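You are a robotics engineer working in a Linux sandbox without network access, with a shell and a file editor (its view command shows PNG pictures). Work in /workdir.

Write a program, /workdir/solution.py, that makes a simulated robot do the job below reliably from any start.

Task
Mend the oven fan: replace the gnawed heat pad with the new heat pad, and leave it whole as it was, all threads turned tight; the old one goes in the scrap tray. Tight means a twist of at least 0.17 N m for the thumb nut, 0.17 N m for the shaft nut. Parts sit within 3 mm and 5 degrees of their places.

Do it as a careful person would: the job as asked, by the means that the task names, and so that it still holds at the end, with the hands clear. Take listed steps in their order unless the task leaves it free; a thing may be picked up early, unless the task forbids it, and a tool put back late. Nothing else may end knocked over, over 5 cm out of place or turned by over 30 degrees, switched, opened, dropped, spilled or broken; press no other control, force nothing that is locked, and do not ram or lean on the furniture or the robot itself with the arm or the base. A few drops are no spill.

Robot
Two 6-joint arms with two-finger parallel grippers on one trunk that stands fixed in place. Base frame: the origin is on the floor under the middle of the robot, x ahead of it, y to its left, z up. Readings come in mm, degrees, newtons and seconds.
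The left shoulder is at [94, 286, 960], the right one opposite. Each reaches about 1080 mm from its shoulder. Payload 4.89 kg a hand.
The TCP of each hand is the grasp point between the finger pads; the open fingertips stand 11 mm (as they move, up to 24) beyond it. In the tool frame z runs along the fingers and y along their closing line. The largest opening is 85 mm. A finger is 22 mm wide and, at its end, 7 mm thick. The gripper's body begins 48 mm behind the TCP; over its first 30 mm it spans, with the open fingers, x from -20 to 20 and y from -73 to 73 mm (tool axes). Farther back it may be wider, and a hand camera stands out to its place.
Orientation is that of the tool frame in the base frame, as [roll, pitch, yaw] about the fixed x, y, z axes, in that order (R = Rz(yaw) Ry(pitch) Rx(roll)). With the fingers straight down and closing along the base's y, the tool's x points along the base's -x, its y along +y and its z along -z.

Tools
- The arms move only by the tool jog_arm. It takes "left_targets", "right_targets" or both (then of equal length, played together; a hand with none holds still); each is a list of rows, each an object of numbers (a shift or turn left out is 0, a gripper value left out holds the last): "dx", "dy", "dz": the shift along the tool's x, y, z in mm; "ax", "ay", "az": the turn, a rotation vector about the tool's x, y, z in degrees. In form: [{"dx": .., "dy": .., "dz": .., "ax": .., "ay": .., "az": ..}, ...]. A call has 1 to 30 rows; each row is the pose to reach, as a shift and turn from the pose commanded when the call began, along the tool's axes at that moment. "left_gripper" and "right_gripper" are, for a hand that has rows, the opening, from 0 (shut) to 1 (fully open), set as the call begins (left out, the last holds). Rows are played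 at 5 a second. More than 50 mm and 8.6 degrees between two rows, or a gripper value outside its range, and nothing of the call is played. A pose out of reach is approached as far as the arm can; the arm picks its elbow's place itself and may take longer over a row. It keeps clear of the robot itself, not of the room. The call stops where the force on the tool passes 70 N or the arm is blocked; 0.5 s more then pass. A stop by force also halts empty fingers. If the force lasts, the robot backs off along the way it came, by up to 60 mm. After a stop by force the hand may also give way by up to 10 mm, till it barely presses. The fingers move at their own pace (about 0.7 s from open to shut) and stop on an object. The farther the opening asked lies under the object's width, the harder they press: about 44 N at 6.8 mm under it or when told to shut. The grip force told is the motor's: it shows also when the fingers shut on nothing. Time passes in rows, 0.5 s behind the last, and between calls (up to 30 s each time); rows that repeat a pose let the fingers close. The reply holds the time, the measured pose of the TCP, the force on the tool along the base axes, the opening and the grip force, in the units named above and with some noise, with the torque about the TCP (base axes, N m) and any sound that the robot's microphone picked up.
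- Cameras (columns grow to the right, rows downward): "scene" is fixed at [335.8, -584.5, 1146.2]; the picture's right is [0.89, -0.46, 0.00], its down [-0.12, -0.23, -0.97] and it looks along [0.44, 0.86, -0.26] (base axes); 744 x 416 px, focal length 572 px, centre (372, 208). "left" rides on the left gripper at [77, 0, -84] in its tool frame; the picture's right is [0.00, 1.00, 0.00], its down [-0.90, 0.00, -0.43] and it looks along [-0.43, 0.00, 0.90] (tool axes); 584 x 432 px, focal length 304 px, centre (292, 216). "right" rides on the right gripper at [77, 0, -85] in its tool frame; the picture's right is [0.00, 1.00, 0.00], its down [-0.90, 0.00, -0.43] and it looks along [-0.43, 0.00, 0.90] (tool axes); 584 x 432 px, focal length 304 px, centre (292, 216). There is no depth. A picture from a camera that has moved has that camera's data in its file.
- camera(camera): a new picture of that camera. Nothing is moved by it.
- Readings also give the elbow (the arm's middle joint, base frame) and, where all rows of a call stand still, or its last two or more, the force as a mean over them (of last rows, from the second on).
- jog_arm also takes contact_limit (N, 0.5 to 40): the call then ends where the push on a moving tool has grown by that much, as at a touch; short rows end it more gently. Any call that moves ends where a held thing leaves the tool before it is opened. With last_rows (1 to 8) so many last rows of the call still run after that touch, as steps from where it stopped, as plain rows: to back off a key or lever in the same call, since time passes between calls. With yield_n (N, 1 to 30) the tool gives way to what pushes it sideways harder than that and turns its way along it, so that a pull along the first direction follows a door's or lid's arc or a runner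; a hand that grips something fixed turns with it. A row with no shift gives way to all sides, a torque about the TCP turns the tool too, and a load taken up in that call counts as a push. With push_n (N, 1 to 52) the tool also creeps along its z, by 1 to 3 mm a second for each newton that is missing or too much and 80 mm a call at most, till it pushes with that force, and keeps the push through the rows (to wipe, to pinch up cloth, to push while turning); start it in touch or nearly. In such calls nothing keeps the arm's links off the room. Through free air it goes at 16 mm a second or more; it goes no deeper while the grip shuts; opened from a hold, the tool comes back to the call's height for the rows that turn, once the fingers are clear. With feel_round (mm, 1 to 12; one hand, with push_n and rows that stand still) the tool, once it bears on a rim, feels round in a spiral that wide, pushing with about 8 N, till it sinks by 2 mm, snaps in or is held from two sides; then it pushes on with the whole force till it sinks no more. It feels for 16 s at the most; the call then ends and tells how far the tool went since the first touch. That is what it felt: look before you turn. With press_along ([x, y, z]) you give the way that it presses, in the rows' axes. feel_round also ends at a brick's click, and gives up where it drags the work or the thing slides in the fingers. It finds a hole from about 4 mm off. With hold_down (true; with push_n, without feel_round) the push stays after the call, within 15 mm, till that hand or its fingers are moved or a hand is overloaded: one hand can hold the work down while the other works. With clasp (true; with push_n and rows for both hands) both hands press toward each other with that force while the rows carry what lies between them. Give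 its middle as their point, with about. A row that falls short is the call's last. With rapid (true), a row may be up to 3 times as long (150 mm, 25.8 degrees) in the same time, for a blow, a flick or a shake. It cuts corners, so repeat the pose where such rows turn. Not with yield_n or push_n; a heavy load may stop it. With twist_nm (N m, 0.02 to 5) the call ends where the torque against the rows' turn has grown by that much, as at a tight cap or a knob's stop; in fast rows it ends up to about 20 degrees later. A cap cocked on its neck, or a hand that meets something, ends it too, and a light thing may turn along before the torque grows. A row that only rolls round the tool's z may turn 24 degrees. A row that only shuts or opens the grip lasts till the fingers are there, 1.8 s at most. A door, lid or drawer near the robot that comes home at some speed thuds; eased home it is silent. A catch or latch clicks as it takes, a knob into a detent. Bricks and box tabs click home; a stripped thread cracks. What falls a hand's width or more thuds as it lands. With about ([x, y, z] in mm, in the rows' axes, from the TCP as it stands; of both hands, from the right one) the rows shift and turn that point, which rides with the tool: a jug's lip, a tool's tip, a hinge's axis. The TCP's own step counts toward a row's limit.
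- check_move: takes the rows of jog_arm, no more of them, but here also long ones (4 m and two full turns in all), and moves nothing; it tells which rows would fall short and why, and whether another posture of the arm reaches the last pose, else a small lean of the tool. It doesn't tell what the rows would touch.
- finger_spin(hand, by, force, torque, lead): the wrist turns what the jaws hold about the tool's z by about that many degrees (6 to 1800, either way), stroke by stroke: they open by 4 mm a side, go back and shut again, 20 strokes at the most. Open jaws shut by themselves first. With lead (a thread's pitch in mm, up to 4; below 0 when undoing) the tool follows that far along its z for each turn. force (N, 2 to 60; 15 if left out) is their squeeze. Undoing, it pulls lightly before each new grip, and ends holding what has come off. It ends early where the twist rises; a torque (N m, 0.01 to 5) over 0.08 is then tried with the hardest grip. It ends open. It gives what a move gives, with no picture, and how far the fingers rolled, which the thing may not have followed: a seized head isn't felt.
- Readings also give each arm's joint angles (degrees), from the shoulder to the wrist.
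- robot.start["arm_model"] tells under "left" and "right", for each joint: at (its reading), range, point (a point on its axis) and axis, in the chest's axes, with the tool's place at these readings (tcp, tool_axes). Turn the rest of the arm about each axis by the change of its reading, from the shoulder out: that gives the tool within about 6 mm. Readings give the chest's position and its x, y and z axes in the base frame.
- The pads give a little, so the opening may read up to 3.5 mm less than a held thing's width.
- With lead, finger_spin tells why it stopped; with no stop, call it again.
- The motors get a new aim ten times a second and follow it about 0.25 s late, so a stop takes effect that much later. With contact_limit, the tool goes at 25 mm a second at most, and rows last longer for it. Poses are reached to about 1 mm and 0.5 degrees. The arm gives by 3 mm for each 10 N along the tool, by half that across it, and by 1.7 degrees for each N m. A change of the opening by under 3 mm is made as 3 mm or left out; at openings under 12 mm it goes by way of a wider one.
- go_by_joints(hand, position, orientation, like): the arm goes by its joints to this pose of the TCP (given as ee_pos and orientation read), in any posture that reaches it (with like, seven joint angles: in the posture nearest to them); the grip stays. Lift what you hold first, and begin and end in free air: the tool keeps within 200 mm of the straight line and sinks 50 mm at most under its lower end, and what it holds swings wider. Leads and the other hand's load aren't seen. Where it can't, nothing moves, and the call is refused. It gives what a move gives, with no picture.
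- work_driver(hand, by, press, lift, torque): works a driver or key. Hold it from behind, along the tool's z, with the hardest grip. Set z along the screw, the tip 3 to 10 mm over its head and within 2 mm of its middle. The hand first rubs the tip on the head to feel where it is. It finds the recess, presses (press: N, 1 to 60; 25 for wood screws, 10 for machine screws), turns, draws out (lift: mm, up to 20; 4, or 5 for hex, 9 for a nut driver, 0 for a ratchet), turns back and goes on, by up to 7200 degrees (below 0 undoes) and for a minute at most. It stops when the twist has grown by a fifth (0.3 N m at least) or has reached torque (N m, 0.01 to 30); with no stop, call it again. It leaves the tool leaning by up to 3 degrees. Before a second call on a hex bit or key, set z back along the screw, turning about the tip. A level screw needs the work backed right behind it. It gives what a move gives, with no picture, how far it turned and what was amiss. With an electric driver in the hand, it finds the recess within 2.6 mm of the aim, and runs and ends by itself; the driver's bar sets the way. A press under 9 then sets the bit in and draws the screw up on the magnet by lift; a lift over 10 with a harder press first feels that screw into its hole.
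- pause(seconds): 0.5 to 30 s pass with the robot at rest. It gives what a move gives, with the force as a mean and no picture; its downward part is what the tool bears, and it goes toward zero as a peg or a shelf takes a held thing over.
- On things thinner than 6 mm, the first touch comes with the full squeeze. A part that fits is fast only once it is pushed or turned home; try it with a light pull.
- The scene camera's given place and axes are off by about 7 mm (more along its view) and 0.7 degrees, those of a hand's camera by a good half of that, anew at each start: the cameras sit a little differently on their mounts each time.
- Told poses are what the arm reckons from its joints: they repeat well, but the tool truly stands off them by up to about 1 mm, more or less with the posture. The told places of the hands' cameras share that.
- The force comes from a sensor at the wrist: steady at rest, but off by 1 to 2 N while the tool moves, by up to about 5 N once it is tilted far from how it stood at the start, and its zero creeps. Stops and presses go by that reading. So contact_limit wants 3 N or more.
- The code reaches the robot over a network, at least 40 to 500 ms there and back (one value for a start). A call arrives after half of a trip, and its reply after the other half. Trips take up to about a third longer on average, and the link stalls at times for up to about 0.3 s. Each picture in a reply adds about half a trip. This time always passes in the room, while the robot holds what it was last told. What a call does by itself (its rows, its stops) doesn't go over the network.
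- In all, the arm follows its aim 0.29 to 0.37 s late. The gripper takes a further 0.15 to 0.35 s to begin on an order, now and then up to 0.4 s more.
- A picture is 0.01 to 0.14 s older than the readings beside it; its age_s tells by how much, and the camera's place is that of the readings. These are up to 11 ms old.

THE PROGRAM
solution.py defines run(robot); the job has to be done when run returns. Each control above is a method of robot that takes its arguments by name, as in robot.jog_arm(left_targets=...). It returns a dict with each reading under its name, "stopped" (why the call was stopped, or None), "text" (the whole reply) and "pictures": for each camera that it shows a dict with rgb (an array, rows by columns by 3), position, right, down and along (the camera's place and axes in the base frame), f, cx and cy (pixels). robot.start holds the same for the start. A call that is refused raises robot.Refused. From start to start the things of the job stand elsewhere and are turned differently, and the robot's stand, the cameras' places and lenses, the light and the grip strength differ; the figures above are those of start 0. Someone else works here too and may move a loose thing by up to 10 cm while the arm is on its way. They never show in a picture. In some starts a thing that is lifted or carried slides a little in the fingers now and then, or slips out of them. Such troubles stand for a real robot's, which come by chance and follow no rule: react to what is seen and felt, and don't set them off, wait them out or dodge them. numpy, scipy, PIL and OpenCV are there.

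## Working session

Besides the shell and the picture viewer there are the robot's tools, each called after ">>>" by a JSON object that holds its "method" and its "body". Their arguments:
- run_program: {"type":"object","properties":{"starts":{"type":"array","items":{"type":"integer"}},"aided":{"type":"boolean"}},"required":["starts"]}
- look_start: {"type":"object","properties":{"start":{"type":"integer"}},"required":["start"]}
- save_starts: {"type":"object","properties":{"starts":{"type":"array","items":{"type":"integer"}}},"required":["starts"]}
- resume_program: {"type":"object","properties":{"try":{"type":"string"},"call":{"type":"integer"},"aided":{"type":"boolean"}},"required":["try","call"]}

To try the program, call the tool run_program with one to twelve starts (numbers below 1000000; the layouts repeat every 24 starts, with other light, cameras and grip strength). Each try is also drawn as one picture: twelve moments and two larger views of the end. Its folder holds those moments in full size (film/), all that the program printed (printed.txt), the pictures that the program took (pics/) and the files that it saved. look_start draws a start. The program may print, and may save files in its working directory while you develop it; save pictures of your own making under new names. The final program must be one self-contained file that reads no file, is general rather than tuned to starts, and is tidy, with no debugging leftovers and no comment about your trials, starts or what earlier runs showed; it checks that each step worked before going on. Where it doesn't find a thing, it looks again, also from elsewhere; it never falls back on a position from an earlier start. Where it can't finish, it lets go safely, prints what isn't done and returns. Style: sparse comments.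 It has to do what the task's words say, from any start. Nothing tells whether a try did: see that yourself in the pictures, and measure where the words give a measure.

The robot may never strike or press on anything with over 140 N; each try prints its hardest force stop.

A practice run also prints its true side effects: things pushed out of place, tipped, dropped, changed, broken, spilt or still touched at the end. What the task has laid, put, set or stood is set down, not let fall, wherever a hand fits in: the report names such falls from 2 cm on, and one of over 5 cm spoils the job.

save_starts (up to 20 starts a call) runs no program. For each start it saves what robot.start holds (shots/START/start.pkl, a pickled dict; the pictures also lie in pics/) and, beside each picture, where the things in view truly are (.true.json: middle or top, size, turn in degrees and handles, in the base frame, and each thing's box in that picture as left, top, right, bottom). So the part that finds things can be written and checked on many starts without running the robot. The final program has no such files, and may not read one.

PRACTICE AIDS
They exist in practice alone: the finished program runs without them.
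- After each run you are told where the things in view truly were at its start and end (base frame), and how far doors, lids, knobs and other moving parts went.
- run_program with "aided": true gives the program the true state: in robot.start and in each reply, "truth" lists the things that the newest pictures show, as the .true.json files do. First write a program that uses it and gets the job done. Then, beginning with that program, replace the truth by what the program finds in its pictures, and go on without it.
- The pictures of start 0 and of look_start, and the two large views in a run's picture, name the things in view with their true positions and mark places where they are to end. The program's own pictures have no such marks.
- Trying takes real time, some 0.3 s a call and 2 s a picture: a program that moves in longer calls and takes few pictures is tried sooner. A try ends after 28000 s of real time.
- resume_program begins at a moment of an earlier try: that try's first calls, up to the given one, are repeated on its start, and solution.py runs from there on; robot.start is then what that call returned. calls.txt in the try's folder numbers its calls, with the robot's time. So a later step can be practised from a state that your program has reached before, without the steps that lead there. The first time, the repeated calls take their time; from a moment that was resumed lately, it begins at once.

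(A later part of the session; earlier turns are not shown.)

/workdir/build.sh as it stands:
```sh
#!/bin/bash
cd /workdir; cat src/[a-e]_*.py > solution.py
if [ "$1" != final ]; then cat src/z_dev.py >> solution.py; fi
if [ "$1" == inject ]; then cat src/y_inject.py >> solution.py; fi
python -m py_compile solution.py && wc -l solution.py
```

>>> {"method": "resume_program", "body": {"try": "052_start480027", "call": 449, "aided": true}}

```text
start 480027: the program ran to its end; ended at 1064 s after 1 calls; force stops 0; side effects: fan cap is still touched; picture: runs/053_start480027/film.png
truly, at the start (base frame, mm): new heat pad middle [769.0, -121.0, 746.0], turned 39.0 degrees; clamp plate middle [894.0, -121.0, 831.0], turned -135.0 degrees; fan impeller middle [894.0, -121.0, 859.0], turned -135.0 degrees; thumb nut middle [858.0, -158.0, 833.0], turned -135.0 degrees; shaft nut middle [894.0, -121.0, 877.0], turned -135.0 degrees; gnawed heat pad middle [894.0, -121.0, 816.0], turned -135.0 degrees; scrap tray top [827.0, -271.0, 744.0], turned -163.0 degrees
truly, at the end (base frame, mm): new heat pad middle [895.0, -121.0, 816.0], turned 45.0 degrees; clamp plate middle [895.0, -121.0, 831.0], turned -135.0 degrees; fan impeller middle [895.0, -121.0, 859.0], turned -135.0 degrees; thumb nut middle [858.0, -158.0, 833.0], turned 103.0 degrees; shaft nut middle [894.0, -121.0, 880.0], turned -24.0 degrees; gnawed heat pad middle [826.0, -269.0, 750.0], turned -163.0 degrees; scrap tray top [827.0, -271.0, 744.0], turned -163.0 degrees; scrap tray middle [827.0, -271.0, 752.0], turned -163.0 degrees; oven fan leaflet middle [1188.0, -266.0, 873.0], turned -133.0 degrees
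new heat pad [895.0, -121.0, 816.0] 0 [810.0, 823.0]
clamp plate [895.0, -121.0, 831.0] 0 [823.0, 839.0]
fan impeller [895.0, -121.0, 859.0] 0 [850.0, 868.0]
thumb nut [858.0, -158.0, 833.0] 0 [826.0, 840.0]
shaft nut [894.0, -121.0, 880.0] 0 [871.0, 890.0]
gnawed heat pad [826.0, -269.0, 750.0] 0 [744.0, 757.0]
scrap tray None None None
scrap tray [827.0, -271.0, 752.0] 0 [740.0, 765.0]
oven fan leaflet [1188.0, -266.0, 873.0] 0 [740.0, 1005.0]
```

```bash
cd /workdir && cp final_v3.py solution.py && cmp solution.py final_v3.py
```

```text
(no output)
```

```bash
cd /workdir; cmp solution.py final_v3.py && echo same; python - <<'E'
import glob
run='runs/052_start480027'
n=sorted(int(f.split('/')[-1].split('_')[0]) for f in glob.glob(run+'/pics/*.png'))
calls=[l.split() for l in open(run+'/calls.txt')]
cams=[(int(c[0]),c[1]) for c in calls if c[-1]=='camera']
n=[k for k in n if k>0]
print(len(n),len(cams))
print([(p,c) for p,c in zip(n,cams) if 335<=p<=460])
print([(c[0],c[1]) for c in calls if 375<=int(c[0])<=412])
E
```

```text
same
83 83
[(335, (289, '683.9')), (337, (291, '687.6')), (339, (293, '690.0')), (342, (296, '698.8')), (406, (356, '842.8')), (408, (358, '847.0')), (410, (360, '851.1')), (412, (362, '854.7')), (414, (364, '857.0')), (417, (367, '866.0')), (449, (397, '938.4')), (451, (399, '945.2')), (453, (401, '949.5')), (455, (403, '953.2')), (457, (405, '955.6')), (460, (408, '963.2'))]
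[('375', '885.4'), ('376', '889.5'), ('377', '891.1'), ('378', '892.3'), ('379', '896.3'), ('380', '898.7'), ('381', '902.9'), ('382', '904.7'), ('383', '905.9'), ('384', '910.3'), ('385', '912.8'), ('386', '917.0'), ('387', '918.6'), ('388', '919.8'), ('389', '923.6'), ('390', '925.9'), ('391', '929.6'), ('392', '930.8'), ('393', '932.6'), ('394', '934.2'), ('395', '936.6'), ('396', '938.1'), ('397', '938.4'), ('398', '944.9'), ('399', '945.2'), ('400', '949.2'), ('401', '949.5'), ('402', '952.9'), ('403', '953.2'), ('404', '955.2'), ('405', '955.6'), ('406', '957.8'), ('407', '962.9'), ('408', '963.2'), ('409', '965.6'), ('410', '969.6'), ('411', '971.1'), ('412', '972.8')]
```

```bash
cd /workdir && cat > solution.py <<'E'
def run(robot):
    r = robot.camera(camera='right')
    for t in r['truth']:
        print(t['name'], t.get('centre'), t.get('tilt'), t.get('foot_top_z'))
E
```

```text
(no output)
```

>>> {"method": "resume_program", "body": {"try": "052_start480027", "call": 397, "aided": true}}

```text
start 480027: the program ran to its end; ended at 939 s after 1 calls; force stops 0; side effects: none; picture: runs/054_start480027/film.png
truly, at the start (base frame, mm): new heat pad middle [769.0, -121.0, 746.0], turned 39.0 degrees; clamp plate middle [894.0, -121.0, 831.0], turned -135.0 degrees; fan impeller middle [894.0, -121.0, 859.0], turned -135.0 degrees; thumb nut middle [858.0, -158.0, 833.0], turned -135.0 degrees; shaft nut middle [894.0, -121.0, 877.0], turned -135.0 degrees; gnawed heat pad middle [894.0, -121.0, 816.0], turned -135.0 degrees; scrap tray top [827.0, -271.0, 744.0], turned -163.0 degrees
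truly, at the end (base frame, mm): new heat pad middle [895.0, -121.0, 816.0], turned 45.0 degrees; clamp plate middle [895.0, -121.0, 831.0], turned -135.0 degrees; fan impeller middle [895.0, -496.0, 749.0], turned -165.0 degrees; thumb nut middle [931.0, -84.0, 836.0], turned 16.0 degrees; thumb nut middle [858.0, -158.0, 833.0], turned 103.0 degrees; gnawed heat pad middle [826.0, -269.0, 750.0], turned -163.0 degrees; scrap tray top [827.0, -271.0, 744.0], turned -163.0 degrees; scrap tray middle [827.0, -271.0, 752.0], turned -163.0 degrees; oven fan leaflet middle [1188.0, -266.0, 873.0], turned -133.0 degrees
new heat pad [895.0, -121.0, 816.0] 0 [810.0, 823.0]
clamp plate [895.0, -121.0, 831.0] 0 [823.0, 839.0]
fan impeller [895.0, -496.0, 749.0] 0 [740.0, 758.0]
thumb nut [931.0, -84.0, 836.0] 0 [829.0, 843.0]
thumb nut [858.0, -158.0, 833.0] 0 [826.0, 840.0]
shaft nut [880.0, -391.0, 749.0] 0 [740.0, 759.0]
gnawed heat pad [826.0, -269.0, 750.0] 0 [744.0, 757.0]
scrap tray None None None
scrap tray [827.0, -271.0, 752.0] 0 [740.0, 765.0]
oven fan leaflet [1188.0, -266.0, 873.0] 0 [740.0, 1005.0]
```

```bash
cd /workdir && cp final_v3.py solution.py && cmp solution.py final_v3.py
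```

```text
(no output)
```

```bash
cd /workdir && cat mkresume2.py | cut -c1-240; for r in runs/04[012]_*; do python - "$r" <<'E'
import sys
r=sys.argv[1]
c=[int(l.split()[0]) for l in open(r+'/calls.txt') if l.split()[-1]=='camera']
print(r[-10:],[b-a for a,b in zip(c,c[1:]) if b-a>20],end=' | ')
E
done
```

```text
# resume harness for a try that was run without the dev wrapper: mount and fan from its own pictures, maps from a dev run of the layout
from t19 import *
import base64, zlib, json
run,twin,i=sys.argv[1],sys.argv[2],int(sys.argv[3])
job,sh=setup(twin,i); sc=job.scene
ps=sorted(glob.glob(f'runs/{run}/pics/*left.png'))[1:]
cam=np.eye(4); cam[:3]=np.array([[0,1,0],[-.902,0,-.431],[-.431,0,.902],[77,0,-84]]).T
views=[]
for p in ps[1:10]:
    d={k:np.array(v) for k,v in json.load(open(p[:-3]+'json')).items()}; d['rgb']=cv2.imread(p)[:,:,::-1]
    told=np.eye(4); told[:3]=np.array([d[k] for k in ('right','down','along','position')]).T
    views.append(View(d,told@inverse(cam),85,np.eye(4)))
rotor=spot_rotor(views[0])[0]
for reach in (14,3): rotor,support,mount=fit(views,ROTOR,rotor,LEVEL,reach,calibrate=True)
print(f(rotor),support,step_between(np.eye(4),mount))
fan=frame(*raised(rotor,-110)[:3,3],yaw_of(sc.fan)); sc.fan=fan
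z=fan[2,3]; o=fan[:2,3]-(868,297)
poses=[frame(*(823,462)+o,z),frame(*(748,386)+o,z,-120),sc.seat(sc.thumb_nuts[0]),frame(*(895,351)+o,z),sc.seat(sc.plate),frame(*(813,85)+o,z+4,28),sc.seat(sc.new_pad),frame(*(814,84)+o,z,28)]
state=dict(fan=fan.tolist(),mount=mount.tolist(),poses=[p.tolist() for p in poses],fitted=[False,False,True,False,True,False,True,False],blades=float(wrap(yaw_of(rotor)-yaw_of(fan))),
  maps=[base64.b64encode(zlib.compress(np.packbits(m).tobytes())).decode() for m in (sc.bare,sc.top)])
src=open('mkresume.py').read(); tpl=src[src.index("f'''"):src.rindex("'''")+3]
pi,a,b=3,int(sys.argv[4]),int(sys.argv[5])
open('r480010.py','w').write(eval(tpl))
40_start64 [39, 40, 40, 56, 53, 49] | 1_start111 [39, 40, 40, 49, 58, 51] | 1_start112 [39, 40, 39, 58, 54, 49] | 1_start113 [39, 40, 40, 51, 55, 49] | 1_start114 [39, 40, 40, 56, 49, 50] | 1_start115 [39, 40, 40, 49, 51, 49] | 1_start116 [39, 40, 39, 53, 49, 51] | 1_start117 [39, 40, 40, 54, 49, 56] | 1_start118 [39, 40, 40, 53, 53, 53] | 1_start119 [39, 40, 40, 53, 53, 50] | 1_start120 [39, 40, 39, 54, 54, 50] | 1_start121 [39, 40, 40, 53, 55, 49] | 1_start122 [39, 40, 40, 49, 49, 54] | tart480003 [39, 50, 50, 59, 146, 54] | tart480004 [39, 40, 40, 54, 56, 53] | tart480005 [39, 40, 40, 54, 50, 51] | tart480006 [39, 40, 40, 53, 51, 52] | tart480007 [39, 40, 40, 53, 50, 54] | tart480008 [39, 40, 39, 51, 49, 49] | tart480009 [39, 40, 40, 52, 52, 52] | tart480010 [39, 40, 40, 64] | tart480011 [39, 40, 39, 50, 53, 49] | tart480012 [39, 40, 40, 56, 51, 53] | tart480013 [39, 40, 39, 57, 50, 53] | tart480014 [39, 40, 39, 55, 54, 50] | 
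```

```bash
cd /workdir && ./build.sh
```

```text
1899 solution.py
```

>>> {"method": "run_program", "body": {"starts": [480027,480003], "aided": true}}

```text
start 480027: the program ran to its end; ended at 1355 s after 599 calls; force stops 0; side effects: none; picture: runs/055_start480027/film.png
truly, at the start (base frame, mm): new heat pad middle [769.0, -121.0, 746.0], turned 39.0 degrees; clamp plate middle [894.0, -121.0, 831.0], turned -135.0 degrees; fan impeller middle [894.0, -121.0, 859.0], turned -135.0 degrees; thumb nut middle [858.0, -158.0, 833.0], turned -135.0 degrees; shaft nut middle [894.0, -121.0, 877.0], turned -135.0 degrees; gnawed heat pad middle [894.0, -121.0, 816.0], turned -135.0 degrees; scrap tray top [827.0, -271.0, 744.0], turned -163.0 degrees
truly, at the end (base frame, mm): new heat pad middle [895.0, -120.0, 816.0], turned 45.0 degrees; clamp plate middle [895.0, -121.0, 831.0], turned -135.0 degrees; fan impeller middle [894.0, -120.0, 859.0], turned -135.0 degrees; thumb nut middle [858.0, -158.0, 833.0], turned 71.0 degrees; shaft nut middle [894.0, -121.0, 877.0], turned 95.0 degrees; gnawed heat pad middle [827.0, -272.0, 750.0], turned -163.0 degrees; scrap tray top [827.0, -271.0, 744.0], turned -163.0 degrees; scrap tray middle [827.0, -271.0, 752.0], turned -163.0 degrees
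The thumb nut is tight at 0.30 N m.
The thumb nut is tight at 0.35 N m.
The shaft nut is tight at 0.32 N m.
The heat pad is replaced and the fan is whole again.

start 480003: the program ran to its end; ended at 1347 s after 626 calls; force stops 0; side effects: none; picture: runs/055_start480003/film.png
truly, at the start (base frame, mm): new heat pad middle [769.0, -121.0, 746.0], turned 39.0 degrees; clamp plate middle [894.0, -121.0, 831.0], turned -135.0 degrees; fan impeller middle [894.0, -121.0, 859.0], turned -135.0 degrees; thumb nut middle [858.0, -158.0, 833.0], turned -135.0 degrees; shaft nut middle [894.0, -121.0, 877.0], turned -135.0 degrees; gnawed heat pad middle [894.0, -121.0, 816.0], turned -135.0 degrees; scrap tray top [827.0, -271.0, 744.0], turned -163.0 degrees
truly, at the end (base frame, mm): new heat pad middle [895.0, -121.0, 816.0], turned 45.0 degrees; clamp plate middle [895.0, -120.0, 831.0], turned -135.0 degrees; fan impeller middle [895.0, -121.0, 859.0], turned -135.0 degrees; thumb nut middle [858.0, -158.0, 833.0], turned 89.0 degrees; shaft nut middle [894.0, -121.0, 877.0], turned 93.0 degrees; gnawed heat pad middle [826.0, -269.0, 750.0], turned -163.0 degrees; scrap tray top [827.0, -271.0, 744.0], turned -163.0 degrees; scrap tray middle [827.0, -271.0, 752.0], turned -163.0 degrees
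The thumb nut is tight at 0.30 N m.
The thumb nut is tight at 0.30 N m.
The shaft nut is tight at 0.30 N m.
The heat pad is replaced and the fan is whole again.
```

```bash
cd /workdir && cp final_v3.py solution.py; for s in 480027 480003; do echo == $s; grep -n -A40 "refit thumb nut+52" runs/055_start$s/log.txt | sed '/refit impeller/,$d' | cut -c1-230 | grep -v locate; done
```

```text
== 480027
133:  842.0 #355  refit thumb nut+52
134-  842.0 #355    pick thumb nut+52 <930.2 -85.3 826.0 y45.2 t0.0>
135-  842.0 #355      choose_grasp thumb nut+52 <930.2 -85.3 826.0 y45.2 t0.0> () -> <-0.3 1.6 27.1 y-59.9 t175.0> w24/39 
139-  857.2 #363      take thumb nut+52 <958.7 -205.5 740.4 y162.7 t0.0> 24 -> None [ -1.76   1.49 -27.25   3.86   3.58  59.72] w24.8 T[959.0, -203.0, 747.0] y-85.0 t1 z[740.0, 754.0] T[858.0, -158.0, 833.0] y71.0 t0 z[826.0, 840.
140-  859.7 #364    slip_over thumb nut+52
141-  859.7 #364      carry 113 high 26 rows, swing 99 33
142-  866.2 #366      check_hold -> False [ -1.76   1.49 -27.25   3.86   3.58  59.72] <929.6 -85.0 849.7 y105.2 t1.1> T[931.0, -85.0, 857.0] y-143.0 t2 z[849.0, 864.0] T[858.0, -158.0, 833.0] y71.0 t0 z[826.0, 840.0]
143-  870.3 #367      release
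144-  872.4 #368    screw_down thumb nut+52
145-  897.0 #378         >> stopped in row 10 (right hand): the torque grew by the amount asked; the commanded pose is now the measured one [929.4, -84.7, 857.8] [1.4, 0.7, 1.1] [0.1, 0.08, 0.02] 25.1
146-  903.6 #381        tighten thumb nut+52
147-  933.8 #400      tighten thumb nut+52 -> 0.07 felt [0.79 0.26]
148-  955.6 #409         >> stopped in row 11 (right hand): the torque grew by the amount asked; the commanded pose is now the measured one [930.9, -86.0, 858.0] [1.2, 1.3, 0.3] [0.02, 0.17, 0.02] 23.8
149-  962.2 #412        tighten thumb nut+52
150-  992.6 #431      tighten thumb nut+52 -> 0.04 felt [0.86 0.31]
151- 1000.3 #435         >> stopped in row 3 (right hand): the torque grew by the amount asked; the commanded pose is now the measured one [929.8, -85.3, 858.3] [4.5, 1.7, 1.6] [-0.02, 0.22, 0.0] 23.8
152- 1004.7 #437        tighten thumb nut+52
153- 1035.7 #456      tighten thumb nut+52 -> 0.03 felt [0.86 0.31]
154- 1046.8 #460         >> stopped in row 11 (right hand): the torque grew by the amount asked; the commanded pose is now the measured one [929.7, -85.3, 856.2] [4.5, 1.3, 2.2] [-0.03, 0.22, 0.01] 23.8
155- 1053.6 #463        tighten thumb nut+52
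156- 1084.0 #482      tighten thumb nut+52 -> 0.04 felt [0.86 0.31]
157- 1093.6 #486         >> stopped in row 11 (right hand): the torque grew by the amount asked; the commanded pose is now the measured one [930.7, -85.8, 855.6] [10.7, 7.2, 0.9] [0.18, 0.06, -0.01] 23.8
158- 1101.0 #489        tighten thumb nut+52
159- 1131.6 #508      tighten thumb nut+52 -> 0.06 felt [0.86 0.31]
160- 1142.3 #512         >> stopped in row 19 (right hand): the torque grew by the amount asked; the commanded pose is now the measured one [928.8, -85.3, 858.0] [1.5, 0.5, 1.6] [0.17, 0.12, -0.14] 23.1
161- 1147.5 #514        tighten thumb nut+52
162- 1155.5 #519      tighten thumb nut+52 -> 0.35 felt [0.86 0.31]
163- 1157.1 #521    seat_error thumb nut+52 -> (0.17 1.08 0.00) T[931.0, -84.0, 833.0] y-135.0 t0 z[826.0, 840.0] T[858.0, -158.0, 833.0] y71.0 t0 z[826.0, 840.0]
== 480003
132:  797.0 #343  refit thumb nut+52
133-  797.0 #343    pick thumb nut+52 <931.3 -84.2 824.9 y45.1 t0.0>
134-  797.0 #343      choose_grasp thumb nut+52 <931.3 -84.2 824.9 y45.1 t0.0> () -> <0.0 1.8 27.1 y-59.8 t174.2> w24/39 
138-  811.4 #351      take thumb nut+52 <963.3 -187.9 738.9 y162.9 t0.0> 24 -> None [  0.01  -0.02 -27.39   5.3    3.01  58.96] w23.5 T[963.0, -189.0, 749.0] y83.0 t2 z[741.0, 756.0] T[858.0, -158.0, 833.0] y89.0 t0 z[826.0, 840.0
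139-  813.7 #352    slip_over thumb nut+52
140-  813.7 #352      carry 113 high 27 rows, swing 99 33
141-  820.5 #354      check_hold -> False [  0.01  -0.02 -27.39   5.3    3.01  58.96] <931.2 -84.3 848.7 y105.3 t0.1> T[931.0, -84.0, 859.0] y26.0 t2 z[851.0, 866.0] T[858.0, -158.0, 833.0] y89.0 t0 z[826.0, 840.0]
142-  824.2 #355      release
143-  825.8 #356    screw_down thumb nut+52
144-  871.5 #376         >> stopped in row 3 (right hand): the torque grew by the amount asked; the commanded pose is now the measured one [928.7, -84.0, 857.6] [0.4, 1.8, 2.7] [-0.26, 0.1, -0.01] 25.2
145-  876.5 #379        tighten thumb nut+52
146-  908.0 #398      tighten thumb nut+52 -> 0.05 felt [-0.68  0.65]
147-  917.1 #402         >> stopped in row 10 (right hand): the torque grew by the amount asked; the commanded pose is now the measured one [929.3, -83.7, 854.2] [5.9, 2.0, -0.1] [-0.1, 0.0, -0.02] 23.5
148-  923.9 #405        tighten thumb nut+52
149-  953.3 #424      tighten thumb nut+52 -> 0.07 felt [-0.68  0.65]
150-  960.8 #428         >> stopped in row 4 (right hand): the torque grew by the amount asked; the commanded pose is now the measured one [928.8, -84.3, 857.1] [4.2, 3.0, 0.8] [0.02, 0.36, 0.09] 23.5
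151-  966.0 #431        tighten thumb nut+52
152-  995.3 #450      tighten thumb nut+52 -> 0.05 felt [-0.68  0.65]
153- 1002.7 #454         >> stopped in row 3 (right hand): the torque grew by the amount asked; the commanded pose is now the measured one [928.5, -83.2, 856.5] [2.0, 2.3, 1.8] [-0.13, 0.05, -0.02] 23.5
154- 1007.7 #457        tighten thumb nut+52
155- 1036.7 #476      tighten thumb nut+52 -> 0.16 felt [-0.68  0.65]
156- 1044.4 #480         >> stopped in row 6 (right hand): the torque grew by the amount asked; the commanded pose is now the measured one [928.7, -84.2, 856.1] [1.9, 1.4, 1.3] [0.0, 0.04, -0.01] 23.5
157- 1049.8 #483        tighten thumb nut+52
158- 1079.0 #502      tighten thumb nut+52 -> 0.04 felt [-0.68  0.65]
159- 1092.0 #506         >> stopped in row 19 (right hand): the torque grew by the amount asked; the commanded pose is now the measured one [929.6, -84.3, 855.5] [5.1, 2.6, 0.9] [-0.29, 0.04, -0.02] 23.2
160- 1098.4 #509        tighten thumb nut+52
161- 1127.6 #528      tighten thumb nut+52 -> 0.05 felt [-0.68  0.65]
162- 1134.7 #532         >> stopped in row 3 (right hand): the torque grew by the amount asked; the commanded pose is now the measured one [927.6, -83.6, 856.2] [0.3, 0.6, 2.0] [-0.07, -0.05, -0.01] 23.2
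163- 1138.6 #534        tighten thumb nut+52
164- 1156.0 #545      tighten thumb nut+52 -> 0.30 felt [-0.68  0.65]
165- 1157.5 #547    seat_error thumb nut+52 -> (0.63 0.71 0.00) T[931.0, -84.0, 833.0] y38.0 t0 z[826.0, 840.0] T[858.0, -158.0, 833.0] y89.0 t0 z[826.0, 840.0]
```

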